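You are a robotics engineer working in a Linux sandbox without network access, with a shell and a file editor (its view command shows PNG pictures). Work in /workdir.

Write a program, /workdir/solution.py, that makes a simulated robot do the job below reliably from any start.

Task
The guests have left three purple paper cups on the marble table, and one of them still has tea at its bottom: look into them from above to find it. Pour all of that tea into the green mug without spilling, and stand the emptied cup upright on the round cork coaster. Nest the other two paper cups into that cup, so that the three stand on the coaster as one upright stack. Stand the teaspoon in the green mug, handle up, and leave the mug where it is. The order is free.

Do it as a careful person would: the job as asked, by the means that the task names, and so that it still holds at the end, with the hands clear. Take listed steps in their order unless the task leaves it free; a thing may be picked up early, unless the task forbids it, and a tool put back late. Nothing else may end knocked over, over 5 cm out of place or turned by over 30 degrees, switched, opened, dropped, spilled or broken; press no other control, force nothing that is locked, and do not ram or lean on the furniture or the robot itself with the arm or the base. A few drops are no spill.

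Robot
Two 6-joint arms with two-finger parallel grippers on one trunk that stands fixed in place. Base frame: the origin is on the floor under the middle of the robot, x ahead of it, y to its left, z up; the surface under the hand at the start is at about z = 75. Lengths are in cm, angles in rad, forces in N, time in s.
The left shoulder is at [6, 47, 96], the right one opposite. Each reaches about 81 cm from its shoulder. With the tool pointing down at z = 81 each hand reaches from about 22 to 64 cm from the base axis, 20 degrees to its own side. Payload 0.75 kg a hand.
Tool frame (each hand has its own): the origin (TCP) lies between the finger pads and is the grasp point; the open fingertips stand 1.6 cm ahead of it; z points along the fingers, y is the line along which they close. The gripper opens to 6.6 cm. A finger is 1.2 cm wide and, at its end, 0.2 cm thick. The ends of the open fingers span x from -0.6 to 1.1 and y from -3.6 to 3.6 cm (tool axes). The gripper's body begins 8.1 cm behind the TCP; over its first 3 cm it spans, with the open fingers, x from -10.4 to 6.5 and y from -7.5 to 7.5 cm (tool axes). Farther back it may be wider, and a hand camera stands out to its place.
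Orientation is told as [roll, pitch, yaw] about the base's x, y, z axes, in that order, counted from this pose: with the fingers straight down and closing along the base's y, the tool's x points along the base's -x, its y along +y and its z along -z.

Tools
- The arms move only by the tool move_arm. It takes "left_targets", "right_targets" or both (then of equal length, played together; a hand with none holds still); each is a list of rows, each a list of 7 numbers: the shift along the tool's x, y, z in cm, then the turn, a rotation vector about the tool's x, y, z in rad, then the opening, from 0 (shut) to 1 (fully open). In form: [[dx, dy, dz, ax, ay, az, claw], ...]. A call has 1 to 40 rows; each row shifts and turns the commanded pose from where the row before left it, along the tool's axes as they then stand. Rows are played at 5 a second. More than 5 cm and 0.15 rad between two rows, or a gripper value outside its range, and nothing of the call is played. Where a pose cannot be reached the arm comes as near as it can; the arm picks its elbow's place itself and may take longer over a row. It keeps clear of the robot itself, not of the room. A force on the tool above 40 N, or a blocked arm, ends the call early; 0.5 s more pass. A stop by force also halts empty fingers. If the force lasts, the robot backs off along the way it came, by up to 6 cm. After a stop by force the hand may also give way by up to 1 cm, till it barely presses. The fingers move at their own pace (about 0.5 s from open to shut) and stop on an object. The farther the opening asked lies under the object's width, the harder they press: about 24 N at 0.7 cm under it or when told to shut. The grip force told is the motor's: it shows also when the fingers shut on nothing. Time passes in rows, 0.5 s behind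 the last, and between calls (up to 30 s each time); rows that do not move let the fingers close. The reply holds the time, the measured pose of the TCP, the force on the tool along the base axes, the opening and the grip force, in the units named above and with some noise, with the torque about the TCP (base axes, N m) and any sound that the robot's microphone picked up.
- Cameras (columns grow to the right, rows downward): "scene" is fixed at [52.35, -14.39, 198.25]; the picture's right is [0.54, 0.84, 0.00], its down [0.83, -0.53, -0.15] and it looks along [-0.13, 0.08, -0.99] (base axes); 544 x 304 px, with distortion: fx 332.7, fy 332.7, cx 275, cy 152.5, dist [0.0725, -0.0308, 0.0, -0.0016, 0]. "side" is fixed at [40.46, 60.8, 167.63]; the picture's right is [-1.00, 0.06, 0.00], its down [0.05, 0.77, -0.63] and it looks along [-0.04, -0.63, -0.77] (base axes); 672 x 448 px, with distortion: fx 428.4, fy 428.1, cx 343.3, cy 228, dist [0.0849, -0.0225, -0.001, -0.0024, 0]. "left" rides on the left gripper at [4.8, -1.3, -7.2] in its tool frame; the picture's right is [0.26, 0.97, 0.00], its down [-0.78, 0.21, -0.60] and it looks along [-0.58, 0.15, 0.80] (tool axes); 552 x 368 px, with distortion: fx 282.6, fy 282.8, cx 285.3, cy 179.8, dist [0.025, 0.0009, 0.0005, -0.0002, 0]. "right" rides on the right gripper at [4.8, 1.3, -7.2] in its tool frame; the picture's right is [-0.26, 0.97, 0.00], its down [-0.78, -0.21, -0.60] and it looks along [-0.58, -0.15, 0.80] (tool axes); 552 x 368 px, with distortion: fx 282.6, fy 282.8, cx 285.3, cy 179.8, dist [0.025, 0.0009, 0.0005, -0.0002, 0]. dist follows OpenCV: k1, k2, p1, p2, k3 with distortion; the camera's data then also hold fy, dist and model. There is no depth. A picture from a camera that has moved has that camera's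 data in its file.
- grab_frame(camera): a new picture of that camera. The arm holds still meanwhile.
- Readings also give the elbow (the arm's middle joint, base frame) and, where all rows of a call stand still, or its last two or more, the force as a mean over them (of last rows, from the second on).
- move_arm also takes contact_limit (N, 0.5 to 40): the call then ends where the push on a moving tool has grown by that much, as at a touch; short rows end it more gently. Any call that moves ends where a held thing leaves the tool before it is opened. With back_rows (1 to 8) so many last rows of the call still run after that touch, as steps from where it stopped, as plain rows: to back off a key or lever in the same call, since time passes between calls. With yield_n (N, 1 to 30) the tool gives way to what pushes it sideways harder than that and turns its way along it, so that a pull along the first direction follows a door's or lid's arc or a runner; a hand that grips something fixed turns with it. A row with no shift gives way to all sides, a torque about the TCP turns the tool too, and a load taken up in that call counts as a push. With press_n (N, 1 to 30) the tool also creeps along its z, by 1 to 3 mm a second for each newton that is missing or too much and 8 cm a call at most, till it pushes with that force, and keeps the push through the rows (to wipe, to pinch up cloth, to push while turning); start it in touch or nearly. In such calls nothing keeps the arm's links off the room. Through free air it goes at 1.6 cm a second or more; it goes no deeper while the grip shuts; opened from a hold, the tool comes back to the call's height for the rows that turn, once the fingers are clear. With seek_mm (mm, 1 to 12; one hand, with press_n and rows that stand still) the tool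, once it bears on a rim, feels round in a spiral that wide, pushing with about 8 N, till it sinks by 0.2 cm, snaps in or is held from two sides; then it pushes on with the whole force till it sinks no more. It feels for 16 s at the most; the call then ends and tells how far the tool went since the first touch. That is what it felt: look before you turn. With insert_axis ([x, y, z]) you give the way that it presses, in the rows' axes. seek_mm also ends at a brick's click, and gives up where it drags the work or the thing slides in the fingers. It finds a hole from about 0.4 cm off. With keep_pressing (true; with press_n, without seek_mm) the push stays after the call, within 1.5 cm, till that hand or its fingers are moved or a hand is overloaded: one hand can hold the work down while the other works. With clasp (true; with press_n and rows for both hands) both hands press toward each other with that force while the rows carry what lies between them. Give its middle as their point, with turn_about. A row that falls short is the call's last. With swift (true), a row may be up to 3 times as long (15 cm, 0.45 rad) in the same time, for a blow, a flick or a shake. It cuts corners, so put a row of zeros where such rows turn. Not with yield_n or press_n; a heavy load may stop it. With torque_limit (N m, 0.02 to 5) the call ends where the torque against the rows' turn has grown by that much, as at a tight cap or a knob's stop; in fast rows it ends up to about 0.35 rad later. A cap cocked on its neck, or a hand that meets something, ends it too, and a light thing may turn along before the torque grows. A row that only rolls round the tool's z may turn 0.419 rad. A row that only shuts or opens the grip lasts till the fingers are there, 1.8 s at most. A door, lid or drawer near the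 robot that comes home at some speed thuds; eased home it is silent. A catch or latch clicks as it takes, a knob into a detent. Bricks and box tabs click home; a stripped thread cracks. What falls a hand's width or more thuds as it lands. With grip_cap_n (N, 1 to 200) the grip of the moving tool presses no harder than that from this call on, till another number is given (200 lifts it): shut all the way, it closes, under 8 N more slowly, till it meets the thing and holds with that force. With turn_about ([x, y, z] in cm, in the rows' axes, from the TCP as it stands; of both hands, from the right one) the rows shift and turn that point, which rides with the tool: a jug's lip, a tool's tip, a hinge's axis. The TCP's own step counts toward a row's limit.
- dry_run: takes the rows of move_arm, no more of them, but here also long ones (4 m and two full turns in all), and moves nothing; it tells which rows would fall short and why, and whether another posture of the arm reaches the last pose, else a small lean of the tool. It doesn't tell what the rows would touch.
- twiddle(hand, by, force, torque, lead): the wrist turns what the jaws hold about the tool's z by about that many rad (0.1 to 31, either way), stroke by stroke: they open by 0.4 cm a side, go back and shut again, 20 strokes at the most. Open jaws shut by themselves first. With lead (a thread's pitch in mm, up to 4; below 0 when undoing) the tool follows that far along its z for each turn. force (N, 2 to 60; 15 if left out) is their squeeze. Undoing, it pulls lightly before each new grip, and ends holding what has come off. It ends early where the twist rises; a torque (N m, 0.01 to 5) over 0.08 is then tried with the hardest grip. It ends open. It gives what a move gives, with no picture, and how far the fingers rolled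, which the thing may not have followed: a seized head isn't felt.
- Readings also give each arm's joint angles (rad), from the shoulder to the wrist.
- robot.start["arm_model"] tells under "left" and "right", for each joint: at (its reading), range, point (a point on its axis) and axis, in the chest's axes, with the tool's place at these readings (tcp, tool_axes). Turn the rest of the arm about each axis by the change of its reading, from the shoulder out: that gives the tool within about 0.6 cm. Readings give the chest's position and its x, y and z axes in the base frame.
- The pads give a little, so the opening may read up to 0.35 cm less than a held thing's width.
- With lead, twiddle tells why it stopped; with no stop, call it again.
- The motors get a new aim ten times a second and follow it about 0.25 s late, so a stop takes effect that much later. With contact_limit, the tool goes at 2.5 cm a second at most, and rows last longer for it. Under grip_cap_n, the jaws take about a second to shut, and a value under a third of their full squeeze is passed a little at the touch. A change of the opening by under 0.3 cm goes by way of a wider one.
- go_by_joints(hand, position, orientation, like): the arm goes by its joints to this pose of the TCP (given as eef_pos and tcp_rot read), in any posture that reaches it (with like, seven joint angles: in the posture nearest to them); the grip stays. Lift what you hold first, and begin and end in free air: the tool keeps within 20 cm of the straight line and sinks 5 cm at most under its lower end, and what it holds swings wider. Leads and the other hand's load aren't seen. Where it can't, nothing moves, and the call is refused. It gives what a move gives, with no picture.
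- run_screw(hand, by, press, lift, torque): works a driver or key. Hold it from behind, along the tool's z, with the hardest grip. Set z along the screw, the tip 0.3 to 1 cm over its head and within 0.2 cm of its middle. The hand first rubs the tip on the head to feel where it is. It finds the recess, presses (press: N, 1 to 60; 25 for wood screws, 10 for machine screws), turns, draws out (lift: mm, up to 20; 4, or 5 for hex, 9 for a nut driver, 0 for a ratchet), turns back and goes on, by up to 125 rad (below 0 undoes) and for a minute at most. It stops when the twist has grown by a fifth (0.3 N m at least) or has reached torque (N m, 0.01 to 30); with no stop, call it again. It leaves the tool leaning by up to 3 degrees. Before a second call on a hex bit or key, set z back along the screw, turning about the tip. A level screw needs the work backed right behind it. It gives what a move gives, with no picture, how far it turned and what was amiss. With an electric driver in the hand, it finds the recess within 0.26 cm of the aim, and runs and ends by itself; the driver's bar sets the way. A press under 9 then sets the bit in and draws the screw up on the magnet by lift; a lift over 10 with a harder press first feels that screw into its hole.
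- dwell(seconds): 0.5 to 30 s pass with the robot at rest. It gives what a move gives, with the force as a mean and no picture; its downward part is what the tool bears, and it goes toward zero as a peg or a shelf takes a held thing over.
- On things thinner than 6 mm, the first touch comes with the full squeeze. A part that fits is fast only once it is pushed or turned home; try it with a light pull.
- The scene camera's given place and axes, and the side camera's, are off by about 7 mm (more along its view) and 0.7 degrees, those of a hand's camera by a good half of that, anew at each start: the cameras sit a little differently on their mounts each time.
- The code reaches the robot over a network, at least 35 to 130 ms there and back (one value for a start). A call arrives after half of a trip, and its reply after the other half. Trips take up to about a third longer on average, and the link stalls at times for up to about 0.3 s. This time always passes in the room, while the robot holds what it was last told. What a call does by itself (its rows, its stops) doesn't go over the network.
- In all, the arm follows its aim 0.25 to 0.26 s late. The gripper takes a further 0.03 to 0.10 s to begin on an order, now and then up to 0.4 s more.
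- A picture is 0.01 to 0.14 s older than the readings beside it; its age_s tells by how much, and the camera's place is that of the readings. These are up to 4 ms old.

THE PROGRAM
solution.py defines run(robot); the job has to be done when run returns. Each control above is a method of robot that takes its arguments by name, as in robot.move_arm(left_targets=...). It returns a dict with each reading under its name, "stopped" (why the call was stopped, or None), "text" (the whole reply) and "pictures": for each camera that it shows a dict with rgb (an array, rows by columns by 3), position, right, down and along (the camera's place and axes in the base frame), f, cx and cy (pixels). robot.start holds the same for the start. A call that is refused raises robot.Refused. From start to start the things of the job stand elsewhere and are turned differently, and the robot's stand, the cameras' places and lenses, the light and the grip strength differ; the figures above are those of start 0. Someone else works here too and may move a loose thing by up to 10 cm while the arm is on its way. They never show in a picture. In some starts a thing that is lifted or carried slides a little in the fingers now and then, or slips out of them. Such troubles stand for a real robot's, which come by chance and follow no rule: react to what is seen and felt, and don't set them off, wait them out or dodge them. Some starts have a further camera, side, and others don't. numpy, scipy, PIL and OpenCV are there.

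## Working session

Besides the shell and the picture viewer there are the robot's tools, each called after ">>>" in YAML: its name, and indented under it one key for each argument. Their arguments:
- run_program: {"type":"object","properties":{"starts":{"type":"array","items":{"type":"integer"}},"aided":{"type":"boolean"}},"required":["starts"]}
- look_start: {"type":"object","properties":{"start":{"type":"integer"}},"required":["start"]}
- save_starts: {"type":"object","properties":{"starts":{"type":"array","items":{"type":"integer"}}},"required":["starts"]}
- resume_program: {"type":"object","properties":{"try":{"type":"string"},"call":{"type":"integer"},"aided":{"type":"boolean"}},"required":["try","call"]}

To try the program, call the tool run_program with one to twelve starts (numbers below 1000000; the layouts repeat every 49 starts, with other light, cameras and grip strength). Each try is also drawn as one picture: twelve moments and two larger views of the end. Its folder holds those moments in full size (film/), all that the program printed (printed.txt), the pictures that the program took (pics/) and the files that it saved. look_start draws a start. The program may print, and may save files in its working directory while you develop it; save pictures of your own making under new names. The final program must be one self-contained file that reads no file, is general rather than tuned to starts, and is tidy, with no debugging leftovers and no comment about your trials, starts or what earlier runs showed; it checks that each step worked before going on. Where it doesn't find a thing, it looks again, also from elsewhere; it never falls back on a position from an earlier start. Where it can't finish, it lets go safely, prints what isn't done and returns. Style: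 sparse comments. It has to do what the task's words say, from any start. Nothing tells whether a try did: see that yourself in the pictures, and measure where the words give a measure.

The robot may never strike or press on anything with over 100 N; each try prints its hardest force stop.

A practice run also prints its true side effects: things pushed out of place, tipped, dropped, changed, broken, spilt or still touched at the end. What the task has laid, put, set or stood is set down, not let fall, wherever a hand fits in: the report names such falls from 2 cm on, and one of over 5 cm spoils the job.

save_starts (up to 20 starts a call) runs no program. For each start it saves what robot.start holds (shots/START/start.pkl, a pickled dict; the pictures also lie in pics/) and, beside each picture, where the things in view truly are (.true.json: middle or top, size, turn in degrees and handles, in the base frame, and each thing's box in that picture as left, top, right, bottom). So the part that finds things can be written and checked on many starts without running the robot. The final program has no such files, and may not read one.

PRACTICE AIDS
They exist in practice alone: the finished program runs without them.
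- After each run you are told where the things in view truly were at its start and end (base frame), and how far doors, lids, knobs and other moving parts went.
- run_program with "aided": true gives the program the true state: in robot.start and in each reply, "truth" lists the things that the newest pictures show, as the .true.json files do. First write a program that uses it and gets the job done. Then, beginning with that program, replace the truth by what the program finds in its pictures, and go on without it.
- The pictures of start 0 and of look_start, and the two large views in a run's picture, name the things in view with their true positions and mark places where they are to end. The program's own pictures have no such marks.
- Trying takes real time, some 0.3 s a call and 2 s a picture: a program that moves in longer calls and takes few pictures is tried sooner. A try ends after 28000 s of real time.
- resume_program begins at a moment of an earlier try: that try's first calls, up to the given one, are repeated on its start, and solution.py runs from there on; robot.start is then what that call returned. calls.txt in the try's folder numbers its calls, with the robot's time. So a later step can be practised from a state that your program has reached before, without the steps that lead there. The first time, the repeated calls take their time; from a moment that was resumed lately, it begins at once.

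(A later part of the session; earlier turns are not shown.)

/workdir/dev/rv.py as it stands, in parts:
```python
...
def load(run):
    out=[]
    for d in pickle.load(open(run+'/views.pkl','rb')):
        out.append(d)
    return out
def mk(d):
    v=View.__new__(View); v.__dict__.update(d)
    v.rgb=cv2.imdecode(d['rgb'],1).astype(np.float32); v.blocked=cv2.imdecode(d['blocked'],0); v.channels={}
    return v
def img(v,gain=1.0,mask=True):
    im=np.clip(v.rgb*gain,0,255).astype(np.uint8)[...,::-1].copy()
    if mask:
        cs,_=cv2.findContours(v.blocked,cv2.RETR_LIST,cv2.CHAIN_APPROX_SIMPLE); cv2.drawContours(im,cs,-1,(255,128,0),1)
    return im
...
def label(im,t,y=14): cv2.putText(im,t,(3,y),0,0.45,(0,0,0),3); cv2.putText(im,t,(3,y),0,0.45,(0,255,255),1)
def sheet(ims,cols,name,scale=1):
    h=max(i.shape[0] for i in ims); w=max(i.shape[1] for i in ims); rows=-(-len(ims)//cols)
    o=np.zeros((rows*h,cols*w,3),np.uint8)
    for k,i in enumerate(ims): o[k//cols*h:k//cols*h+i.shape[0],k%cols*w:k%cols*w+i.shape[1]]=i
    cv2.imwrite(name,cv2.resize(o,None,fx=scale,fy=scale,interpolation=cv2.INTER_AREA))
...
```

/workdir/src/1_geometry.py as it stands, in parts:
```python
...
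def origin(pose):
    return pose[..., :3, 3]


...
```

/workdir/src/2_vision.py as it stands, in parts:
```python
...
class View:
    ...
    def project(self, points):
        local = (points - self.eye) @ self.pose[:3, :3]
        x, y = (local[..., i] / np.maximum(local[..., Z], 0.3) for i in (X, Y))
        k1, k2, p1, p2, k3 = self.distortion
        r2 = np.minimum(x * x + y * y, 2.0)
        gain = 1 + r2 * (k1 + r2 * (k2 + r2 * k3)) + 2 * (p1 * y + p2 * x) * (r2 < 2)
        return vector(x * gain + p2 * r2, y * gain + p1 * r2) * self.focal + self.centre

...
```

```bash
cd /workdir && for s in 2 4 7; do echo == $s; head -1 runs/009_start$s/out.txt; sed -n '/stand_in_mug/,$p' runs/009_start$s/out.txt | cut -c1-230 | grep -v '> find'; done
```

```text
== 2
  0     0  cameras ['scene', 'right', 'left', 'side']
149   291   > stand_in_mug
149   291    > pick  
152   295      spoons scene [('[30.1 -45.3]', -99, 0.55), ('[57.2 41.9]', -177, 0.23), ('[30.6 -42.7]', -99, 0.22)] ('true', '[29.8 -45.3 75.7]', -100.0, 0, [75.0, 76.4])
153   295      spoons side [('[30.2 -45.5]', -98, 0.47), ('[51.2 -54.0]', 72, 0.17), ('[57.2 -40.2]', 165, 0.17)] ('true', '[29.8 -45.3 75.7]', -100.0, 0, [75.0, 76.4])
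155   301       spoons right [('[30.3 -45.2]', -99, 0.44), ('[30.4 -45.1]', -99, 0.44), ('[24.1 -42.6]', 172, 0.16)] ('true', '[29.8 -45.3 75.7]', -100.0, 0, [75.0, 76.4])
157   305       spoons right [('[30.1 -45.0]', -100, 0.35), ('[29.9 -46.2]', 78, 0.24), ('[30.1 -44.9]', 78, 0.21)] ('true', '[29.8 -45.3 75.7]', -100.0, 0, [75.0, 76.4])
158   305     spoon plan ('right', 'lean 0.40')
161   319     settle right [0.17 -0.13 0.04] -> [0.17 -0.13 0.04] 0 q [0.5 0.3 2.3 -0.4 0.8 2.6] F [3 4 6]
162   319     handle ('[30.2 -45.1]', -100) -> ('[30.0 -45.1]', -101) 0.43 ('true', '[29.8 -45.3 75.7]', -100.0, 0, [75.0, 76.4])
164   322     settle right [0.03 -0.27 -0.07] -> [0.13 -0.07 -0.07] 1 q [0.5 0.3 2.3 -0.4 0.8 2.6] F [10 5 -8]
165   322     handle ('[30.0 -45.1]', -101) -> ('[30.1 -45.1]', -98) 0.49 ('true', '[29.8 -45.3 75.7]', -100.0, 0, [75.0, 76.4])
171   330     feel_down want 76.71 at 77.02 aimed 76.50 F [-7 -1 27]
172   331     !! move_arm stopped in row 2 (right hand): the force on the tool passed its limit at 40 N (the readings are from after the stop); the commanded pose is now the measured one ['stops so far: 1, the hardest at 40 N', 's
172   331     SETBACK pick the right arm stopped early: stopped in row 2 (right hand): the force on the tool passed its limit at 40 N (the readings are from after the stop); the commanded pose is now the measured one
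172   331   > take_stock
173   333    !! move_arm None ['stops so far: 1, the hardest at 40 N']
174   335    !! move_arm None ['stops so far: 1, the hardest at 40 N']
175   338    !! move_arm None ['stops so far: 1, the hardest at 40 N']
176   345    !! move_arm None ['stops so far: 1, the hardest at 40 N']
180   345    sight scene mug True [35.2 2.7 75.1] err [0.45 -0.16] sur 1.1 seen 1.00 sup 1.00 
180   345    sight side mug True [35.2 2.7 75.1] err [0.45 -0.16] sur 0.6 seen 1.00 sup 1.00 
180   345    sight left mug True [35.2 2.7 75.1] err [0.45 -0.15] sur 0.8 seen 0.79 sup 1.00 
180   345    sight right mug True [35.2 2.7 75.1] err [0.47 -0.13] sur 1.3 seen 1.00 sup 1.00 
180   345    sight scene cup True [34.6 30.3 78.6] err [0.43 -0.04] sur 0.4 seen 1.00 sup 0.94 ([78.7, 94.2], 0)
180   345    sight side cup True [34.6 30.2 78.6] err [0.43 -0.06] sur 0.7 seen 1.00 sup 0.98 ([78.7, 94.2], 0)
180   345    sight left cup True [34.6 30.2 78.7] err [0.44 -0.06] sur 0.6 seen 1.00 sup 0.95 ([78.7, 94.2], 0)
180   345    sight right cup True [34.6 30.3 78.7] err [0.44 -0.05] sur 1.3 seen 1.00 sup 1.00 ([78.7, 94.2], 0)
180   345    sight scene coaster True [34.5 30.7 75.0] err [0.37 -0.02] sur 0.3 seen 0.67 sup 0.95 
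180   345    sight side coaster True [34.5 30.7 75.0] err [0.37 -0.02] sur 0.4 seen 0.73 sup 0.97 
180   345    sight left coaster None [34.5 30.7 75.0] err [0.37 -0.02]  
180   345    sight right coaster True [34.5 30.7 75.0] err [0.37 -0.02] sur 1.0 seen 0.80 sup 1.00 
180   345   > stand_in_mug
180   345    > pick  
181   348      !! move_arm None ['stops so far: 1, the hardest at 40 N']
182   351      !! move_arm None ['stops so far: 1, the hardest at 40 N']
183   351      spoons scene [('[30.2 -45.3]', -99, 0.5), ('[29.9 -46.0]', 77, 0.26), ('[30.6 -42.6]', -98, 0.23)] ('true', '[29.8 -45.3 75.7]', -100.0, 0, [75.0, 76.4])
184   351      spoons side [('[30.3 -45.5]', -98, 0.46), ('[56.3 -53.3]', 124, 0.21), ('[57.3 -40.2]', 165, 0.16)] ('true', '[29.8 -45.3 75.7]', -100.0, 0, [75.0, 76.4])
185   359       !! move_arm None ['stops so far: 1, the hardest at 40 N']
186   359       spoons right [('[30.3 -45.3]', -98, 0.48), ('[29.8 -47.6]', 80, 0.26), ('[51.9 -37.3]', 99, 0.18)] ('true', '[29.8 -45.3 75.7]', -100.0, 0, [75.0, 76.4])
187   363       !! move_arm None ['stops so far: 1, the hardest at 40 N']
188   363       spoons right [('[30.3 -45.5]', -98, 0.56), ('[30.0 -48.3]', 83, 0.24), ('[36.0 -57.0]', -52, 0.22)] ('true', '[29.8 -45.3 75.7]', -100.0, 0, [75.0, 76.4])
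189   363     spoon plan ('right', 'lean 0.40')
190   372     !! move_arm None ['stops so far: 1, the hardest at 40 N']
191   374     !! move_arm None ['stops so far: 1, the hardest at 40 N']
191   374     settle right [0.10 -0.01 -0.06] -> [0.10 -0.01 -0.06] 0 q [0.5 0.3 2.3 -0.4 0.8 2.5] F [4 2 7]
192   374     handle ('[30.3 -45.4]', -98) -> ('[30.0 -45.3]', -101) 0.49 ('true', '[29.8 -45.3 75.7]', -100.0, 0, [75.0, 76.4])
193   375     !! move_arm None ['stops so far: 1, the hardest at 40 N']
193   375     settle right [-0.15 -0.10 -0.02] -> [-0.15 -0.10 -0.02] 0 q [0.5 0.3 2.3 -0.4 0.8 2.6] F [-11 -4 6]
194   375     handle ('[30.0 -45.3]', -101) -> ('[30.2 -45.4]', -98) 0.52 ('true', '[29.8 -45.3 75.7]', -100.0, 0, [75.0, 76.4])
195   377     !! move_arm None ['stops so far: 1, the hardest at 40 N']
196   378     !! move_arm None ['stops so far: 1, the hardest at 40 N']
197   379     !! move_arm None ['stops so far: 1, the hardest at 40 N']
198   381     !! move_arm None ['stops so far: 1, the hardest at 40 N']
198   381     feel_down want 76.71 at 77.05 aimed 76.90 F [-6 -1 17]
199   383     !! move_arm None ['stops so far: 1, the hardest at 40 N']
199   383     spoon grip 0.74 believed [30.1 -45.3 76.0] tilt -0 ('true', '[29.6 -45.3 75.7]', -100.0, 8, [74.8, 76.7])
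200   386     !! move_arm None ['stops so far: 1, the hardest at 40 N']
200   386     spoon grip 0.7 believed [29.9 -45.4 78.8] tilt -0 ('true', '[29.4 -45.3 78.5]', -100.0, 7, [77.6, 79.4])
200   386    > put 
200   386     > bring 
202   392      !! move_arm None ['stops so far: 1, the hardest at 40 N']
202   392      spoon grip 0.74 believed [35.4 2.5 93.6] tilt 89 ('true', '[35.0 2.8 93.8]', 42.0, 90, [86.8, 100.8])
203   392      sight right mug None [35.2 2.7 75.1] err [0.49 -0.12]  
204   392      sight scene mug True [35.2 2.7 75.1] err [0.49 -0.12] sur 1.1 seen 0.70 sup 1.00 
205   393     !! move_arm None ['stops so far: 1, the hardest at 40 N']
206   395     !! move_arm None ['stops so far: 1, the hardest at 40 N']
207   396     !! move_arm None ['stops so far: 1, the hardest at 40 N']
208   397     !! move_arm None ['stops so far: 1, the hardest at 40 N']
209   399     !! move_arm None ['stops so far: 1, the hardest at 40 N']
209   399     settle right [0.10 -0.46 -0.84] -> [0.02 0.08 0.18] 4 q [0.7 0.5 1.5 1.4 1.0 1.3] F [10 7 -6]
210   401     !! move_arm None ['stops so far: 1, the hardest at 40 N']
211   403     !! move_arm None ['stops so far: 1, the hardest at 40 N']
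211   403     settle right [0.43 0.32 1.25] -> [0.06 0.02 -0.05] 1 q [0.7 0.6 1.6 1.5 1.0 1.1] F [2 4 4]
212   405     !! move_arm None ['stops so far: 1, the hardest at 40 N']
212   405     settle right [-0.00 -0.15 -0.07] -> [-0.00 -0.15 -0.07] 0 q [0.7 0.7 1.6 1.6 1.0 0.9] F [3 3 4]
212   405     > release
213   408      ** MOVED teaspoon [34.7  3.  83.4] -> [(array([34. ,  5.2, 82.3]), 72)] tcp ['[30 46 116]', '[35 2 87]']
213   408      !! move_arm None ['stops so far: 1, the hardest at 40 N']
214   411     !! move_arm None ['stops so far: 1, the hardest at 40 N']
215   413     !! move_arm None ['stops so far: 1, the hardest at 40 N']
215   413   > check_spoon
216   417    !! move_arm None ['stops so far: 1, the hardest at 40 N']
217   417    sight left mug True [35.2 2.8 75.1] err [0.49 -0.11] sur 0.7 seen 1.00 sup 0.97 
218   421    !! move_arm None ['stops so far: 1, the hardest at 40 N']
218   421    inspect mug tea True spoon True foot [35.2 2.8 75.1] ('true', '[34.0 5.2 82.3]', -72.0, 72, [75.4, 89.1])
218   421  > work_through  
218   421   > take_stock
219   423    !! move_arm None ['stops so far: 1, the hardest at 40 N']
220   426    !! move_arm None ['stops so far: 1, the hardest at 40 N']
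221   433    !! move_arm None ['stops so far: 1, the hardest at 40 N']
225   433    sight scene mug True [35.2 2.8 75.1] err [0.49 -0.11] sur 1.1 seen 1.00 sup 1.00 
225   433    sight side mug True [35.2 2.8 75.1] err [0.49 -0.11] sur 0.6 seen 1.00 sup 0.93 
225   433    sight left mug True [35.2 2.8 75.1] err [0.49 -0.11] sur 0.3 seen 1.00 sup 1.00 
225   433    sight right mug True [35.2 2.8 75.1] err [0.49 -0.10] sur 0.6 seen 1.00 sup 1.00 
225   433    sight scene cup True [34.6 30.3 78.7] err [0.43 -0.04] sur 0.2 seen 1.00 sup 0.93 ([78.7, 94.2], 0)
225   433    sight side cup True [34.6 30.3 78.7] err [0.43 -0.04] sur 0.2 seen 1.00 sup 0.98 ([78.7, 94.2], 0)
225   433    sight left cup True [34.6 30.3 78.7] err [0.44 -0.04] sur 0.4 seen 1.00 sup 0.98 ([78.7, 94.2], 0)
225   433    sight right cup True [34.6 30.3 78.7] err [0.44 -0.04] sur 0.9 seen 1.00 sup 1.00 ([78.7, 94.2], 0)
225   433    sight scene coaster True [34.5 30.7 75.0] err [0.36 -0.01] sur 0.4 seen 0.67 sup 1.00 
225   433    sight side coaster True [34.5 30.7 75.0] err [0.36 -0.01] sur 0.2 seen 0.73 sup 0.99 
225   433    sight left coaster None [34.5 30.7 75.0] err [0.36 -0.01]  
225   433    sight right coaster True [34.5 30.7 75.0] err [0.36 -0.01] sur 0.2 seen 0.79 sup 1.00 
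225   433  END real 617 cpu 34 [('r cup', [34.2, 30.3, 83.3], 0, [75.6, 91.1]), ('mug', [36.0, 1.5, 79.7], 0, [75.0, 84.5]), ('r cup', [34.2, 30.3, 85.2], 0, [77.4, 92.9]), ('r cup', [34.2, 30.3, 86.5], 0, [78.7, 94.2]), ('spoon',
== 4
  0     0  cameras ['scene', 'right', 'left', 'side']
159   294   > stand_in_mug
159   294    > pick  
163   306      spoons scene [('[40.9 -32.3]', 121, 0.55), ('[27.3 -15.3]', 110, 0.19), ('[27.5 -15.6]', 112, 0.18)] ('true', '[40.3 -32.6 75.7]', 121.0, 0, [75.0, 76.4])
164   306      spoons side [('[41.1 -32.5]', 120, 0.51), ('[78.5 42.9]', -99, 0.19), ('[59.5 41.1]', -133, 0.18)] ('true', '[40.3 -32.6 75.7]', 121.0, 0, [75.0, 76.4])
166   312       spoons right [('[40.5 -32.1]', 119, 0.56), ('[40.8 -32.4]', -64, 0.17), ('[22.2 -25.7]', 34, 0.16)] ('true', '[40.3 -32.6 75.7]', 121.0, 0, [75.0, 76.4])
168   316       spoons right [('[40.5 -32.3]', 122, 0.62), ('[40.2 -32.0]', -57, 0.2), ('[27.4 -31.1]', 98, 0.18)] ('true', '[40.3 -32.6 75.7]', 121.0, 0, [75.0, 76.4])
169   316     spoon plan ('right', 'lean 0.40')
171   323     settle right [-0.06 -0.19 -0.04] -> [-0.06 -0.19 -0.04] 0 q [0.1 0.5 1.9 0.4 1.0 -2.3] F [4 2 6]
172   323     handle ('[40.5 -32.2]', 121) -> ('[40.5 -32.2]', 121) 0.59 ('true', '[40.3 -32.6 75.7]', 121.0, 0, [75.0, 76.4])
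173   324     settle right [-0.09 -0.19 -0.03] -> [-0.09 -0.19 -0.03] 0 q [0.1 0.6 1.9 0.4 1.0 -2.3] F [2 -0 6]
174   324     handle ('[40.5 -32.2]', 121) -> ('[40.6 -32.1]', 122) 0.59 ('true', '[40.3 -32.6 75.7]', 121.0, 0, [75.0, 76.4])
179   330     feel_down want 76.71 at 76.95 aimed 76.70 F [-4 -0 13]
180   333     spoon grip 0.74 believed [40.7 -32.3 75.9] tilt -0 ('true', '[40.3 -32.6 75.7]', 121.0, 12, [74.7, 76.7])
181   335     spoon grip 0.7 believed [40.4 -32.4 78.2] tilt -0 ('true', '[40.0 -32.8 78.0]', 121.0, 13, [76.9, 79.0])
181   335    > put 
181   335     > bring 
183   338      !! move_arm stopped in row 11 (right hand): the held thing left the tool; the commanded pose is now the measured one ['stopped in row 11 (right hand): the held thing left the tool; the commanded pose is now the meas
183   338      SETBACK bring the right arm stopped early: stopped in row 11 (right hand): the held thing left the tool; the commanded pose is now the measured one
183   338   > take_stock
183   338    > recover
183   338     SETBACK check_grip the teaspoon's handle is not in the fingers
183   338     > release
192   351    sight scene mug True [35.8 -1.3 75.0] err [0.23 0.27] sur 1.2 seen 1.00 sup 1.00 
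192   351    sight side mug None [35.8 -1.3 75.0] err [0.23 0.27]  
192   351    sight left mug True [35.8 -1.3 75.0] err [0.22 0.28] sur 1.0 seen 0.77 sup 1.00 
192   351    sight right mug True [35.8 -1.3 75.0] err [0.20 0.27] sur 0.4 seen 1.00 sup 1.00 
192   351    sight scene cup True [32.1 33.8 78.2] err [0.01 0.23] sur 0.6 seen 1.00 sup 0.91 ([78.3, 93.8], 0)
192   351    sight side cup True [32.1 33.8 78.2] err [0.01 0.23] sur 0.3 seen 0.48 sup 1.00 ([78.3, 93.8], 0)
192   351    sight left cup True [32.1 33.8 78.2] err [0.01 0.23] sur 0.6 seen 0.81 sup 0.96 ([78.3, 93.8], 0)
192   351    sight right cup True [32.1 33.8 78.2] err [0.01 0.24] sur 0.8 seen 1.00 sup 1.00 ([78.3, 93.8], 0)
192   351    sight scene coaster True [32.2 33.7 75.0] err [-0.02 0.30] sur 0.5 seen 0.65 sup 0.94 
192   351    sight side coaster True [32.2 33.7 75.0] err [-0.02 0.30] sur 0.8 seen 0.74 sup 0.94 
192   351    sight left coaster None [32.2 33.7 75.0] err [-0.02 0.30]  
192   351    sight right coaster True [32.2 33.7 75.0] err [-0.03 0.30] sur 1.0 seen 0.80 sup 0.86 
192   351   > check_spoon
194   356    sight right mug True [35.8 -1.4 75.0] err [0.19 0.24] sur 1.0 seen 1.00 sup 1.00 
195   361    inspect mug tea True spoon False foot [35.8 -1.4 75.0] ('true', '[40.9 -31.0 75.7]', 134.0, 5, [74.9, 76.5])
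195   361   > stand_in_mug
195   361    > pick  
198   365      spoons scene [('[41.6 -30.8]', 134, 0.53), ('[27.2 -15.2]', 109, 0.19), ('[39.6 -28.8]', -45, 0.18)] ('true', '[40.9 -31.0 75.7]', 134.0, 5, [74.9, 76.5])
199   365      spoons side [('[41.6 -30.8]', 134, 0.5), ('[78.4 42.8]', -99, 0.19), ('[23.7 36.5]', 101, 0.18)] ('true', '[40.9 -31.0 75.7]', 134.0, 5, [74.9, 76.5])
201   371       spoons right [('[41.7 -30.9]', 132, 0.48), ('[41.6 -30.9]', 132, 0.48), ('[41.5 -30.6]', -44, 0.22)] ('true', '[40.9 -31.0 75.7]', 134.0, 5, [74.9, 76.5])
203   379       spoons right [('[41.6 -31.3]', 133, 0.52), ('[61.0 -39.3]', 178, 0.35), ('[40.7 -30.2]', -48, 0.19)] ('true', '[40.9 -31.0 75.7]', 134.0, 5, [74.9, 76.5])
204   379     spoon plan ('right', 'lean 0.40')
209   392     settle right [-0.55 -0.32 -0.55] -> [0.08 0.10 0.09] 3 q [0.2 0.6 1.7 0.4 1.1 -2.4] F [16 2 -7]
210   392     handle ('[41.6 -31.1]', 133) -> ('[41.6 -31.1]', 133) 0.62 ('true', '[40.9 -31.0 75.7]', 134.0, 5, [74.9, 76.5])
212   395     settle right [0.28 0.11 0.79] -> [-0.08 0.06 -0.08] 1 q [0.2 0.6 1.7 0.4 1.1 -2.4] F [-13 -2 4]
213   395     handle ('[41.6 -31.1]', 133) -> ('[41.7 -31.0]', 131) 0.62 ('true', '[40.9 -31.0 75.7]', 134.0, 5, [74.9, 76.5])
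218   401     feel_down want 76.71 at 76.94 aimed 76.70 F [-8 -2 10]
219   403     spoon grip 0.83 believed [41.7 -31.1 76.0] tilt -0 ('true', '[40.9 -31.0 75.7]', 133.0, 6, [74.8, 76.6])
220   405     spoon grip 0.83 believed [41.4 -31.2 78.1] tilt -1 ('true', '[40.6 -31.1 77.9]', 134.0, 8, [76.9, 78.8])
220   405    > put 
220   405     > bring 
222   412      spoon grip 0.83 believed [36.2 -1.0 94.0] tilt 77 ('true', '[36.5 -1.4 93.3]', -164.0, 82, [86.3, 100.3])
223   412      sight right mug None [35.8 -1.4 75.0] err [0.18 0.23]  
224   412      sight scene mug True [35.8 -1.4 75.0] err [0.18 0.24] sur 1.4 seen 0.77 sup 1.00 
228   416     settle right [-0.22 0.24 -0.08] -> [0.08 -0.12 -0.13] 3 q [1.2 0.4 1.6 -1.1 0.9 -1.6] F [-0 -1 -9]
230   420     settle right [0.19 0.09 0.89] -> [0.05 0.04 0.09] 1 q [1.2 0.5 1.7 -1.2 0.8 -1.3] F [0 3 5]
232   424     settle right [0.04 0.38 0.24] -> [0.23 -0.05 0.18] 1 q [1.2 0.6 1.7 -1.4 0.8 -1.2] F [1 -1 6]
232   424     > release
233   427      ** MOVED teaspoon [36.6 -1.4 82.6] -> [(array([37.9, -1.1, 82.2]), 70)] tcp ['[30 45 116]', '[36 -1 88]']
235   432   > check_spoon
237   435    sight right mug True [35.8 -1.4 75.0] err [0.19 0.24] sur 1.1 seen 1.00 sup 0.97 
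238   440    inspect mug tea True spoon True foot [35.8 -1.4 75.0] ('true', '[37.9 -1.1 82.2]', -170.0, 70, [75.4, 89.0])
238   440  > work_through  
238   440   > take_stock
243   442    sight scene mug True [35.8 -1.4 75.0] err [0.19 0.25] sur 1.2 seen 1.00 sup 0.97 
243   442    sight side mug None [35.8 -1.4 75.0] err [0.19 0.25]  
243   442    sight left mug True [35.8 -1.4 75.0] err [0.18 0.25] sur 0.8 seen 0.81 sup 1.00 
243   442    sight right mug True [35.8 -1.4 75.0] err [0.18 0.24] sur 0.7 seen 1.00 sup 1.00 
243   442    sight scene cup True [32.1 33.8 78.2] err [-0.00 0.21] sur 0.6 seen 1.00 sup 0.88 ([78.3, 93.8], 0)
243   442    sight side cup True [32.1 33.8 78.2] err [-0.00 0.21] sur 0.2 seen 0.44 sup 1.00 ([78.3, 93.8], 0)
243   442    sight left cup True [32.1 33.8 78.2] err [-0.01 0.21] sur 0.7 seen 0.82 sup 0.97 ([78.3, 93.8], 0)
243   442    sight right cup True [32.1 33.8 78.2] err [-0.00 0.21] sur 0.7 seen 1.00 sup 1.00 ([78.3, 93.8], 0)
243   442    sight scene coaster True [32.2 33.7 75.0] err [-0.03 0.27] sur 0.5 seen 0.65 sup 0.92 
243   442    sight side coaster True [32.2 33.7 75.0] err [-0.03 0.28] sur 0.5 seen 0.74 sup 0.94 
243   442    sight left coaster None [32.2 33.7 75.0] err [-0.03 0.28]  
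243   442    sight right coaster True [32.2 33.7 75.0] err [-0.03 0.27] sur 0.8 seen 0.78 sup 0.88 
243   442  END real 775 cpu 33 [('r cup', [32.1, 33.6, 83.3], 0, [75.6, 91.1]), ('mug', [36.6, -3.2, 79.7], 0, [75.0, 84.5]), ('r cup', [32.1, 33.6, 84.7], 0, [76.9, 92.4]), ('r cup', [32.1, 33.6, 86.0], 0, [78.3, 93.8]), ('spoon'
== 7
  0     0  cameras ['scene', 'right', 'left']
195   345   > stand_in_mug
195   345    > pick  
199   357      spoons scene [('[35.1 -54.1]', -49, 0.4), ('[56.7 37.1]', -179, 0.19), ('[50.3 -59.2]', 22, 0.17)] ('true', '[35.3 -54.6 75.7]', -48.0, 0, [75.0, 76.4])
201   364       spoons right [('[34.5 -53.3]', -50, 0.51), ('[36.2 -59.6]', -158, 0.27), ('[36.0 -54.5]', 136, 0.23)] ('true', '[35.3 -54.6 75.7]', -48.0, 0, [75.0, 76.4])
203   368       spoons right [('[35.2 -53.9]', -49, 0.44), ('[33.4 -67.1]', -52, 0.3), ('[38.3 -66.9]', 158, 0.2)] ('true', '[35.3 -54.6 75.7]', -48.0, 0, [75.0, 76.4])
204   368     sight scene mug False [30.8 -24.6 75.0] err [0.19 0.08]  
204   368     sight scene mug False [30.8 -24.6 75.0] err [0.19 0.08]  
204   368     spoon plan ('right', 'lean 0.10')
207   376     settle right [-0.01 0.62 0.04] -> [-0.13 0.09 -0.12] 1 q [-0.1 0.1 2.5 -0.2 0.5 0.9] F [-12 2 2]
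208   376     handle ('[34.8 -53.6]', -50) -> ('[34.7 -53.8]', -50) 0.62 ('true', '[35.3 -54.6 75.7]', -48.0, 0, [75.0, 76.4])
209   377     settle right [0.09 0.09 0.04] -> [0.09 0.09 0.04] 0 q [-0.1 0.2 2.5 -0.2 0.4 0.9] F [5 1 7]
210   377     handle ('[34.7 -53.8]', -50) -> ('[34.8 -53.7]', -50) 0.66 ('true', '[35.3 -54.6 75.7]', -48.0, 0, [75.0, 76.4])
215   383     feel_down want 76.65 at 76.92 aimed 76.65 F [4 -0 22]
216   384     !! move_arm stopped in row 2 (right hand): the force on the tool passed its limit at 40 N (the readings are from after the stop); the commanded pose is now the measured one ['stops so far: 1, the hardest at 40 N', 's
216   384     SETBACK pick the right arm stopped early: stopped in row 2 (right hand): the force on the tool passed its limit at 40 N (the readings are from after the stop); the commanded pose is now the measured one
216   384   > take_stock
217   386    !! move_arm None ['stops so far: 1, the hardest at 40 N']
218   388    !! move_arm None ['stops so far: 1, the hardest at 40 N']
219   391    !! move_arm None ['stops so far: 1, the hardest at 40 N']
220   397    !! move_arm None ['stops so far: 1, the hardest at 40 N']
223   397    sight scene mug False [30.8 -24.6 75.0] err [0.19 0.08]  
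223   397    sight left mug True [30.8 -24.6 75.0] err [0.19 0.09] sur 0.5 seen 1.00 sup 1.00 
223   397    sight right mug True [30.8 -24.6 75.0] err [0.20 0.09] sur 0.5 seen 1.00 sup 1.00 
223   397    sight scene cup True [30.0 16.0 78.4] err [0.07 0.22] sur 0.7 seen 1.00 sup 0.80 ([78.5, 94.0], 0)
223   397    sight left cup True [30.0 16.0 78.5] err [0.07 0.21] sur 0.5 seen 0.49 sup 1.00 ([78.5, 94.0], 0)
223   397    sight right cup True [30.0 16.0 78.5] err [0.06 0.21] sur 0.2 seen 1.00 sup 1.00 ([78.5, 94.0], 0)
223   397    sight scene coaster True [30.5 15.9 75.0]  sur 0.4 seen 0.71 sup 1.00 
223   397    sight left coaster True [30.5 15.9 75.0]  sur 1.0 seen 0.75 sup 1.00 
223   397    sight right coaster False [30.5 15.9 75.0]   
223   397   > stand_in_mug
223   397    > pick  
224   400      !! move_arm None ['stops so far: 1, the hardest at 40 N']
225   401      !! move_arm None ['stops so far: 1, the hardest at 40 N']
226   401      spoons scene [('[35.3 -54.2]', -50, 0.38), ('[50.3 -59.1]', 20, 0.17), ('[35.7 -54.6]', 127, 0.15)] ('true', '[35.3 -54.6 75.7]', -48.0, 0, [75.0, 76.4])
227   406       !! move_arm None ['stops so far: 1, the hardest at 40 N']
228   406       spoons right [('[35.5 -54.3]', -49, 0.43), ('[36.0 -55.3]', 129, 0.22), ('[36.6 -55.5]', 132, 0.21)] ('true', '[35.3 -54.6 75.7]', -48.0, 0, [75.0, 76.4])
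229   410       !! move_arm None ['stops so far: 1, the hardest at 40 N']
230   410       spoons right [('[35.7 -54.6]', -47, 0.52), ('[37.1 -55.7]', 135, 0.21), ('[31.8 -50.2]', 127, 0.16)] ('true', '[35.3 -54.6 75.7]', -48.0, 0, [75.0, 76.4])
231   410     sight scene mug False [30.8 -24.6 75.0] err [0.20 0.10]  
231   410     sight scene mug False [30.8 -24.6 75.0] err [0.20 0.10]  
231   410     spoon plan ('right', 'lean 0.10')
232   417     !! move_arm None ['stops so far: 1, the hardest at 40 N']
233   419     !! move_arm None ['stops so far: 1, the hardest at 40 N']
233   419     settle right [0.16 -0.02 0.09] -> [0.16 -0.02 0.09] 0 q [-0.1 0.2 2.4 -0.1 0.5 0.8] F [4 -2 8]
234   419     handle ('[35.6 -54.4]', -48) -> ('[35.5 -54.5]', -47) 0.68 ('true', '[35.3 -54.6 75.7]', -48.0, 0, [75.0, 76.4])
235   421     !! move_arm None ['stops so far: 1, the hardest at 40 N']
235   421     settle right [0.19 0.08 0.06] -> [0.19 0.08 0.06] 0 q [-0.1 0.2 2.5 -0.2 0.4 0.8] F [6 1 7]
236   421     handle ('[35.5 -54.5]', -47) -> ('[35.5 -54.5]', -47) 0.73 ('true', '[35.3 -54.6 75.7]', -48.0, 0, [75.0, 76.4])
237   422     !! move_arm None ['stops so far: 1, the hardest at 40 N']
238   423     !! move_arm None ['stops so far: 1, the hardest at 40 N']
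239   424     !! move_arm None ['stops so far: 1, the hardest at 40 N']
240   426     !! move_arm None ['stops so far: 1, the hardest at 40 N']
241   427     !! move_arm None ['stops so far: 1, the hardest at 40 N']
241   427     feel_down want 76.65 at 76.94 aimed 76.65 F [0 -0 21]
242   428     !! move_arm stopped in row 4 (right hand): the force on the tool passed its limit at 40 N (the readings are from after the stop); the commanded pose is now the measured one ['stops so far: 2, the hardest at 40 N', 's
242   428     SETBACK pick the right arm stopped early: stopped in row 4 (right hand): the force on the tool passed its limit at 40 N (the readings are from after the stop); the commanded pose is now the measured one
242   428   > take_stock
243   430    !! move_arm None ['stops so far: 2, the hardest at 40 N']
244   432    !! move_arm None ['stops so far: 2, the hardest at 40 N']
245   435    !! move_arm None ['stops so far: 2, the hardest at 40 N']
246   440    !! move_arm None ['stops so far: 2, the hardest at 40 N']
249   440    sight scene mug False [30.8 -24.6 75.0] err [0.20 0.10]  
249   440    sight left mug True [30.8 -24.6 75.0] err [0.20 0.10] sur 0.6 seen 1.00 sup 1.00 
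249   440    sight right mug True [30.8 -24.6 75.0] err [0.20 0.10] sur 0.4 seen 1.00 sup 1.00 
249   440    sight scene cup True [30.0 16.0 78.5] err [0.06 0.22] sur 0.6 seen 1.00 sup 0.80 ([78.5, 94.0], 0)
249   440    sight left cup True [30.0 16.0 78.5] err [0.06 0.22] sur 0.4 seen 0.47 sup 1.00 ([78.5, 94.0], 0)
249   440    sight right cup True [30.0 16.0 78.5] err [0.06 0.22] sur 0.2 seen 1.00 sup 1.00 ([78.5, 94.0], 0)
249   440    sight scene coaster True [30.5 15.9 75.0]  sur 0.2 seen 0.71 sup 0.99 
249   440    sight left coaster True [30.5 15.9 75.0]  sur 1.0 seen 0.75 sup 0.96 
249   440    sight right coaster True [30.5 15.9 75.0]  sur 0.4 seen 0.54 sup 1.00 
249   440   > stand_in_mug
249   440    > pick  
250   443      !! move_arm None ['stops so far: 2, the hardest at 40 N']
251   445      !! move_arm None ['stops so far: 2, the hardest at 40 N']
252   445      spoons scene [('[34.9 -53.9]', -48, 0.37), ('[35.0 -54.0]', -48, 0.37), ('[35.2 -54.0]', 132, 0.17)] ('true', '[35.2 -54.7 75.7]', -47.0, 0, [75.0, 76.4])
253   448       !! move_arm None ['stops so far: 2, the hardest at 40 N']
254   448       spoons right [('[34.7 -54.0]', -48, 0.37), ('[37.0 -55.8]', 136, 0.18), ('[18.5 -64.5]', -3, 0.17)] ('true', '[35.2 -54.7 75.7]', -47.0, 0, [75.0, 76.4])
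255   453       !! move_arm None ['stops so far: 2, the hardest at 40 N']
256   453       spoons right [('[34.8 -53.9]', -50, 0.38), ('[33.5 -68.6]', -54, 0.3), ('[36.5 -56.1]', 132, 0.18)] ('true', '[35.2 -54.7 75.7]', -47.0, 0, [75.0, 76.4])
257   453     sight scene mug False [30.8 -24.6 75.0] err [0.20 0.10]  
257   453     sight scene mug False [30.8 -24.6 75.0] err [0.20 0.10]  
257   453     spoon plan ('right', 'lean 0.10')
258   459     !! move_arm None ['stops so far: 2, the hardest at 40 N']
259   461     !! move_arm None ['stops so far: 2, the hardest at 40 N']
259   461     settle right [0.08 0.02 0.01] -> [0.08 0.02 0.01] 0 q [-0.1 0.1 2.5 -0.2 0.5 0.9] F [4 1 8]
260   461     handle ('[34.8 -53.9]', -49) -> ('[34.7 -54.0]', -49) 0.66 ('true', '[35.2 -54.7 75.7]', -47.0, 0, [75.0, 76.4])
261   463     !! move_arm None ['stops so far: 2, the hardest at 40 N']
261   463     settle right [0.11 0.04 0.09] -> [0.11 0.04 0.09] 0 q [-0.1 0.2 2.5 -0.2 0.4 0.9] F [6 1 6]
262   463     handle ('[34.7 -54.0]', -49) -> ('[34.9 -53.8]', -46) 0.69 ('true', '[35.2 -54.7 75.7]', -47.0, 0, [75.0, 76.4])
263   464     !! move_arm None ['stops so far: 2, the hardest at 40 N']
264   465     !! move_arm None ['stops so far: 2, the hardest at 40 N']
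265   466     !! move_arm None ['stops so far: 2, the hardest at 40 N']
266   467     !! move_arm None ['stops so far: 2, the hardest at 40 N']
267   469     !! move_arm None ['stops so far: 2, the hardest at 40 N']
267   469     feel_down want 76.65 at 76.90 aimed 76.65 F [0 1 25]
268   476     !! move_arm None ['stops so far: 2, the hardest at 40 N']
268   476     spoon grip 0.79 believed [34.8 -53.9 76.0] tilt -1 ('true', '[35.1 -54.8 75.7]', -49.0, 1, [75.0, 76.5])
269   478     !! move_arm None ['stops so far: 2, the hardest at 40 N']
269   478     spoon grip 0.79 believed [34.6 -53.8 78.8] tilt -0 ('true', '[34.8 -54.8 77.9]', -49.0, 7, [76.4, 79.4])
269   478    > put 
269   478     > bring 
270   478      sight scene mug False [30.8 -24.6 75.0] err [0.20 0.10]  
270   478      sight scene mug False [30.8 -24.6 75.0] err [0.20 0.10]  
271   483      !! move_arm None ['stops so far: 2, the hardest at 40 N']
271   483      spoon grip 0.79 believed [30.2 -24.2 93.5] tilt 77 ('true', '[29.8 -23.8 92.2]', -71.0, 86, [85.2, 99.2])
272   483      sight right mug None [30.8 -24.6 75.0] err [0.20 0.10]  
273   483      sight scene mug False [30.8 -24.6 75.0] err [0.20 0.10]  
274   483      sight left mug True [30.8 -24.6 75.0] err [0.20 0.10] sur 0.9 seen 1.00 sup 0.98 
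275   485     !! move_arm None ['stops so far: 2, the hardest at 40 N']
276   486     !! move_arm None ['stops so far: 2, the hardest at 40 N']
277   487     !! move_arm None ['stops so far: 2, the hardest at 40 N']
277   487     settle right [-0.27 -0.11 -0.57] -> [0.10 0.01 0.11] 2 q [0.2 0.2 2.1 1.1 1.6 0.8] F [-1 -1 -10]
278   490     !! move_arm None ['stops so far: 2, the hardest at 40 N']
279   491     !! move_arm None ['stops so far: 2, the hardest at 40 N']
279   491     settle right [0.57 0.22 0.43] -> [0.01 0.07 0.04] 1 q [0.2 0.4 2.1 1.1 1.5 0.6] F [2 1 4]
280   493     !! move_arm None ['stops so far: 2, the hardest at 40 N']
281   494     !! move_arm None ['stops so far: 2, the hardest at 40 N']
282   496     !! move_arm None ['stops so far: 2, the hardest at 40 N']
282   496     settle right [-0.00 0.35 0.77] -> [-0.02 0.04 0.07] 2 q [0.2 0.5 2.1 1.1 1.5 0.5] F [-11 1 23]
282   496     > release
283   498      ** MOVED teaspoon [ 29.9 -23.7  82.6] -> [(array([ 29.3, -22.4,  82.3]), 74)] tcp ['[30 45 118]', '[31 -24 87]']
283   498      !! move_arm None ['stops so far: 2, the hardest at 40 N']
284   501     !! move_arm None ['stops so far: 2, the hardest at 40 N']
285   503     !! move_arm None ['stops so far: 2, the hardest at 40 N']
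285   503   > check_spoon
286   506    !! move_arm None ['stops so far: 2, the hardest at 40 N']
287   506    sight right mug True [30.8 -24.6 75.0] err [0.20 0.11] sur 1.2 seen 1.00 sup 0.97 
288   512    !! move_arm None ['stops so far: 2, the hardest at 40 N']
288   512    inspect mug tea True spoon True foot [30.8 -24.6 75.0] ('true', '[29.3 -22.4 82.3]', -70.0, 73, [75.4, 89.3])
288   512  > work_through  
288   512   > take_stock
289   514    !! move_arm None ['stops so far: 2, the hardest at 40 N']
292   514    sight scene mug False [30.8 -24.6 75.0] err [0.20 0.11]  
292   514    sight left mug True [30.8 -24.6 75.0] err [0.20 0.11] sur 0.5 seen 1.00 sup 0.98 
292   514    sight right mug True [30.8 -24.6 75.0] err [0.20 0.11] sur 0.5 seen 1.00 sup 0.98 
292   514    sight scene cup True [30.0 16.0 78.5] err [0.05 0.22] sur 0.6 seen 1.00 sup 0.80 ([78.5, 94.0], 0)
292   514    sight left cup True [30.0 16.0 78.5] err [0.05 0.22] sur 0.4 seen 0.47 sup 1.00 ([78.5, 94.0], 0)
292   514    sight right cup True [29.9 16.0 78.5] err [0.05 0.22] sur 0.3 seen 1.00 sup 1.00 ([78.5, 94.0], 0)
292   514    sight scene coaster True [30.5 15.9 75.0]  sur 0.3 seen 0.71 sup 1.00 
292   514    sight left coaster True [30.4 15.9 75.0]  sur 1.1 seen 0.75 sup 0.99 
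292   514    sight right coaster True [30.4 15.9 75.0]  sur 0.3 seen 0.46 sup 1.00 
292   514  END real 679 cpu 40 [('r cup', [29.9, 15.8, 83.3], 0, [75.6, 91.1]), ('mug', [29.2, -25.9, 79.7], 0, [75.0, 84.5]), ('r cup', [29.9, 15.8, 84.9], 0, [77.1, 92.7]), ('r cup', [29.9, 15.8, 86.2], 0, [78.5, 94.0]), ('spoon
```

```bash
cd /workdir && for s in 8; do echo == $s; head -1 runs/009_start$s/out.txt; sed -n '/stand_in_mug/,$p' runs/009_start$s/out.txt | cut -c1-230 | grep -v '> find' | head -40; tail -1 runs/009_start8/out.txt; done; grep -h MOVED runs/009*/out.txt
```

```text
== 8
  0     0  cameras ['scene', 'right', 'left', 'side']
164   280   > stand_in_mug
164   280    > pick  
167   283      spoons scene [('[54.8 -42.2]', -53, 0.36), ('[34.9 13.0]', 144, 0.19), ('[69.6 45.5]', -174, 0.18)] ('true', '[55.1 -42.2 75.7]', -52.0, 0, [75.0, 76.4])
168   283      spoons side [('[54.8 -42.1]', -52, 0.45), ('[68.2 -56.1]', 123, 0.24), ('[67.4 -42.9]', 166, 0.17)] ('true', '[55.1 -42.2 75.7]', -52.0, 0, [75.0, 76.4])
170   290       spoons right [('[54.3 -41.9]', -54, 0.45), ('[65.7 -32.5]', -178, 0.21), ('[52.3 -53.8]', -39, 0.19)] ('true', '[55.1 -42.2 75.7]', -52.0, 0, [75.0, 76.4])
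172   294       spoons right [('[53.9 -41.5]', -54, 0.4), ('[64.6 -32.5]', -9, 0.22), ('[54.9 -42.6]', 130, 0.21)] ('true', '[55.1 -42.2 75.7]', -52.0, 0, [75.0, 76.4])
173   294     spoon plan ('right', 'lean 0.40')
178   305     settle right [-0.06 0.39 -0.30] -> [0.07 0.05 0.13] 3 q [0.3 0.6 1.7 -0.5 0.8 1.7] F [0 0 -8]
179   305     handle ('[54.1 -41.7]', -54) -> ('[54.3 -41.6]', -49) 0.59 ('true', '[55.1 -42.2 75.7]', -52.0, 0, [75.0, 76.4])
181   307     settle right [0.51 0.29 0.94] -> [-0.01 -0.02 -0.14] 1 q [0.3 0.6 1.8 -0.6 0.7 1.6] F [-3 -2 4]
182   307     handle ('[54.3 -41.6]', -49) -> ('[54.3 -41.6]', -54) 0.62 ('true', '[55.1 -42.2 75.7]', -52.0, 0, [75.0, 76.4])
188   314     feel_down want 76.71 at 76.70 aimed 76.51 F [-4 -1 11]
189   322     spoon grip 0.87 believed [54.1 -41.7 75.7] tilt -0 ('true', '[54.9 -42.4 75.7]', -49.0, 2, [75.0, 76.5])
190   324     spoon grip 0.87 believed [53.9 -41.9 78.0] tilt 0 ('true', '[54.7 -42.5 76.8]', -49.0, 13, [74.5, 79.1])
190   324    > put 
190   324     > bring 
192   330      spoon grip 0.87 believed [48.9 -2.8 93.7] tilt 89 ('true', '[49.0 -0.7 93.3]', 92.0, 113, [86.6, 100.0])
193   330      sight right mug None [49.1 -2.3 75.0] err [-0.24 -0.04]  
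194   330      sight scene mug True [49.1 -2.3 75.0] err [-0.24 -0.04] sur 1.3 seen 0.81 sup 0.96 
196   332     settle right [-0.24 -0.73 -0.59] -> [-0.20 -0.03 -0.12] 1 q [0.5 0.6 1.3 1.3 1.0 1.4] F [-17 -12 0]
197   334     settle right [-0.07 0.17 0.11] -> [-0.07 0.17 0.11] 0 q [0.5 0.7 1.4 1.4 0.9 1.2] F [5 2 5]
199   338     settle right [-0.22 0.29 0.06] -> [-0.08 0.13 -0.00] 1 q [0.5 0.8 1.4 1.5 0.9 1.1] F [1 4 1]
199   338     > release
200   341      ** MOVED teaspoon [49.1  2.4 84.3] -> [(array([48.9,  3.3, 81.2]), 120)] tcp ['[32 45 117]', '[49 -3 87]']
202   346   > check_spoon
204   348    sight right mug True [49.1 -2.3 75.0] err [-0.24 -0.03] sur 0.3 seen 1.00 sup 1.00 
205   354    inspect mug tea True spoon False foot [49.1 -2.3 75.0] ('true', '[48.9 3.3 81.2]', 88.0, 120, [74.8, 87.7])
205   354   > stand_in_mug
205   354    > pick  
206   354      spoons scene [('[34.8 12.9]', 142, 0.2), ('[66.4 -30.7]', -175, 0.19), ('[69.9 45.5]', -174, 0.17)] ('true', '[48.9 3.3 81.2]', 88.0, 120, [74.8, 87.7])
207   354      spoons side [('[63.4 -48.0]', -63, 0.24), ('[62.0 -36.7]', 18, 0.17), ('[63.7 40.2]', 1, 0.15)] ('true', '[48.9 3.3 81.2]', 88.0, 120, [74.8, 87.7])
209   361       spoons right [('[66.2 -48.6]', -172, 0.2), ('[74.8 -37.6]', 99, 0.16), ('[66.0 -48.4]', -8, 0.15)] ('true', '[48.9 3.3 81.2]', 88.0, 120, [74.8, 87.7])
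212   370       spoons left [('[26.0 -6.2]', 69, 0.21), ('[29.0 14.8]', -97, 0.18), ('[25.1 -2.8]', 3, 0.16)] ('true', '[48.9 3.3 81.2]', 88.0, 120, [74.8, 87.7])
215   378       spoons right [('[64.2 -35.5]', 2, 0.21), ('[65.6 -33.4]', 154, 0.19), ('[70.9 -35.2]', -174, 0.15)] ('true', '[48.9 3.3 81.2]', 88.0, 120, [74.8, 87.7])
217   381       spoons right [('[82.2 -35.0]', 180, 0.35), ('[65.2 -35.1]', 2, 0.32), ('[80.4 -35.0]', 6, 0.3)] ('true', '[48.9 3.3 81.2]', 88.0, 120, [74.8, 87.7])
220   393       spoons right [('[92.7 -38.7]', -179, 0.27), ('[62.5 -52.0]', 12, 0.17), ('[62.9 -44.4]', 95, 0.17)] ('true', '[48.9 3.3 81.2]', 88.0, 120, [74.8, 87.7])
222   397       spoons right [('[22.5 -53.6]', -177, 0.14), ('[30.5 -48.7]', -91, 0.14), ('[31.7 -54.0]', -127, 0.13)] ('true', '[48.9 3.3 81.2]', 88.0, 120, [74.8, 87.7])
224   402       spoons right [('[25.8 -41.4]', -30, 0.17), ('[24.9 -38.6]', -93, 0.15), ('[26.9 -33.7]', 53, 0.14)] ('true', '[48.9 3.3 81.2]', 88.0, 120, [74.8, 87.7])
227   416       spoons left [('[29.5 9.9]', 89, 0.26), ('[29.6 -13.1]', -92, 0.19), ('[29.8 5.8]', -84, 0.19)] ('true', '[48.9 3.3 81.2]', 88.0, 120, [74.8, 87.7])
229   420       spoons left [('[30.6 16.7]', 88, 0.16), ('[23.0 37.6]', 178, 0.15), ('[30.6 9.3]', -90, 0.15)] ('true', '[48.9 3.3 81.2]', 88.0, 120, [74.8, 87.7])
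508  1095  END real 1358 cpu 179 [('r cup', [51.5, 39.4, 83.3], 0, [75.6, 91.1]), ('mug', [49.6, -4.1, 79.7], 0, [75.0, 84.5]), ('r cup', [51.5, 39.4, 84.7], 0, [76.9, 92.4]), ('r cup', [51.5, 39.4, 86.0], 0, [78.2, 93.7]), ('spoon', [48.9, 3.3, 81.2], 120, [74.8, 87.7])]
158   272     ** MOVED used paper cup [45.5 20.4 86.5] -> [(array([45.4, 20.5, 85. ]), 0)] tcp ['[41 21 93]', '[31 -45 119]']
196   327     ** MOVED used paper cup [44.7 20.8 87.3] -> [(array([45.2, 20.4, 86.3]), 0)] tcp ['[41 22 94]', '[31 -45 119]']
233   397      ** MOVED teaspoon [ 36.9 -18.8  83.2] -> [(array([ 38.4, -20.5,  82.3]), 73)] tcp ['[30 45 117]', '[36 -18 87]']
117   231     ** MOVED used paper cup [34.2 30.5 86.4] -> [(array([34.2, 30.3, 85.1]), 0)] tcp ['[38 33 93]', '[30 -44 118]']
146   283     ** MOVED used paper cup [34.1 30.9 87.3] -> [(array([34.2, 30.3, 86.5]), 0)] tcp ['[33 34 95]', '[30 -44 118]']
213   408      ** MOVED teaspoon [34.7  3.  83.4] -> [(array([34. ,  5.2, 82.3]), 72)] tcp ['[30 46 116]', '[35 2 87]']
126   248     ** MOVED used paper cup [44.1 36.6 86.3] -> [(array([44.1, 36.6, 84.6]), 0)] tcp ['[40 35 93]', '[30 -45 118]']
158   292     ** MOVED used paper cup [43.9 36.5 87.4] -> [(array([43.8, 36.4, 86.5]), 0)] tcp ['[39 37 94]', '[31 -45 118]']
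193   357      ** MOVED teaspoon [37.2  1.2 83.1] -> [(array([36.7,  3.5, 82.2]), 69)] tcp ['[30 45 117]', '[37 1 87]']
120   223     ** MOVED used paper cup [32.4 33.1 85.9] -> [(array([32.4, 33. , 84.7]), 0)] tcp ['[36 35 93]', '[29 -45 116]']
125   238     ** MOVED used paper cup [58.3 25.  82.7] -> [(array([63.8, 28.3, 82.7]), 0)] tcp ['[32 46 116]', '[29 -45 116]']
233   427      ** MOVED teaspoon [36.6 -1.4 82.6] -> [(array([37.9, -1.1, 82.2]), 70)] tcp ['[30 45 116]', '[36 -1 88]']
156   279     ** MOVED used paper cup [30.  15.7 86.3] -> [(array([30. , 15.8, 84.9]), 0)] tcp ['[27 13 93]', '[28 -45 115]']
191   337     ** MOVED used paper cup [30.  15.9 87.6] -> [(array([29.9, 15.8, 86.2]), 0)] tcp ['[28 19 95]', '[28 -46 115]']
283   498      ** MOVED teaspoon [ 29.9 -23.7  82.6] -> [(array([ 29.3, -22.4,  82.3]), 74)] tcp ['[30 45 118]', '[31 -24 87]']
130   227     ** MOVED used paper cup [51.5 39.5 86.5] -> [(array([51.5, 39.4, 84.7]), 0)] tcp ['[49 43 93]', '[31 -45 119]']
160   271     ** MOVED used paper cup [51.5 39.3 87.3] -> [(array([51.5, 39.4, 86. ]), 0)] tcp ['[48 37 94]', '[31 -45 119]']
200   341      ** MOVED teaspoon [49.1  2.4 84.3] -> [(array([48.9,  3.3, 81.2]), 120)] tcp ['[32 45 117]', '[49 -3 87]']
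```

```bash
cd /workdir && python3 - <<'E'
import sys; sys.path.insert(0,'dev')
from rv import *
ims=[]
for run,ns in (('009_start8',(182,193,194)),('009_start2',(194,203,204)),('009_start7',(272,273,274))):
    for d in load('runs/'+run):
        if d['n'] in ns:
            v=mk(d); im=img(v,1.3,False)
            if d['camera']=='scene':
                p=v.project(origin(d['arms']['right'][0])).astype(int); im=cv2.resize(im[max(0,p[1]-46):p[1]+46,p[0]-69:p[0]+69],(552,368),interpolation=cv2.INTER_CUBIC)
            label(im,'%s %d %s'%(run,d['n'],d['camera'])); ims.append(im)
sheet(ims,3,'v/a1.png')
E
```

```text
(no output)
```

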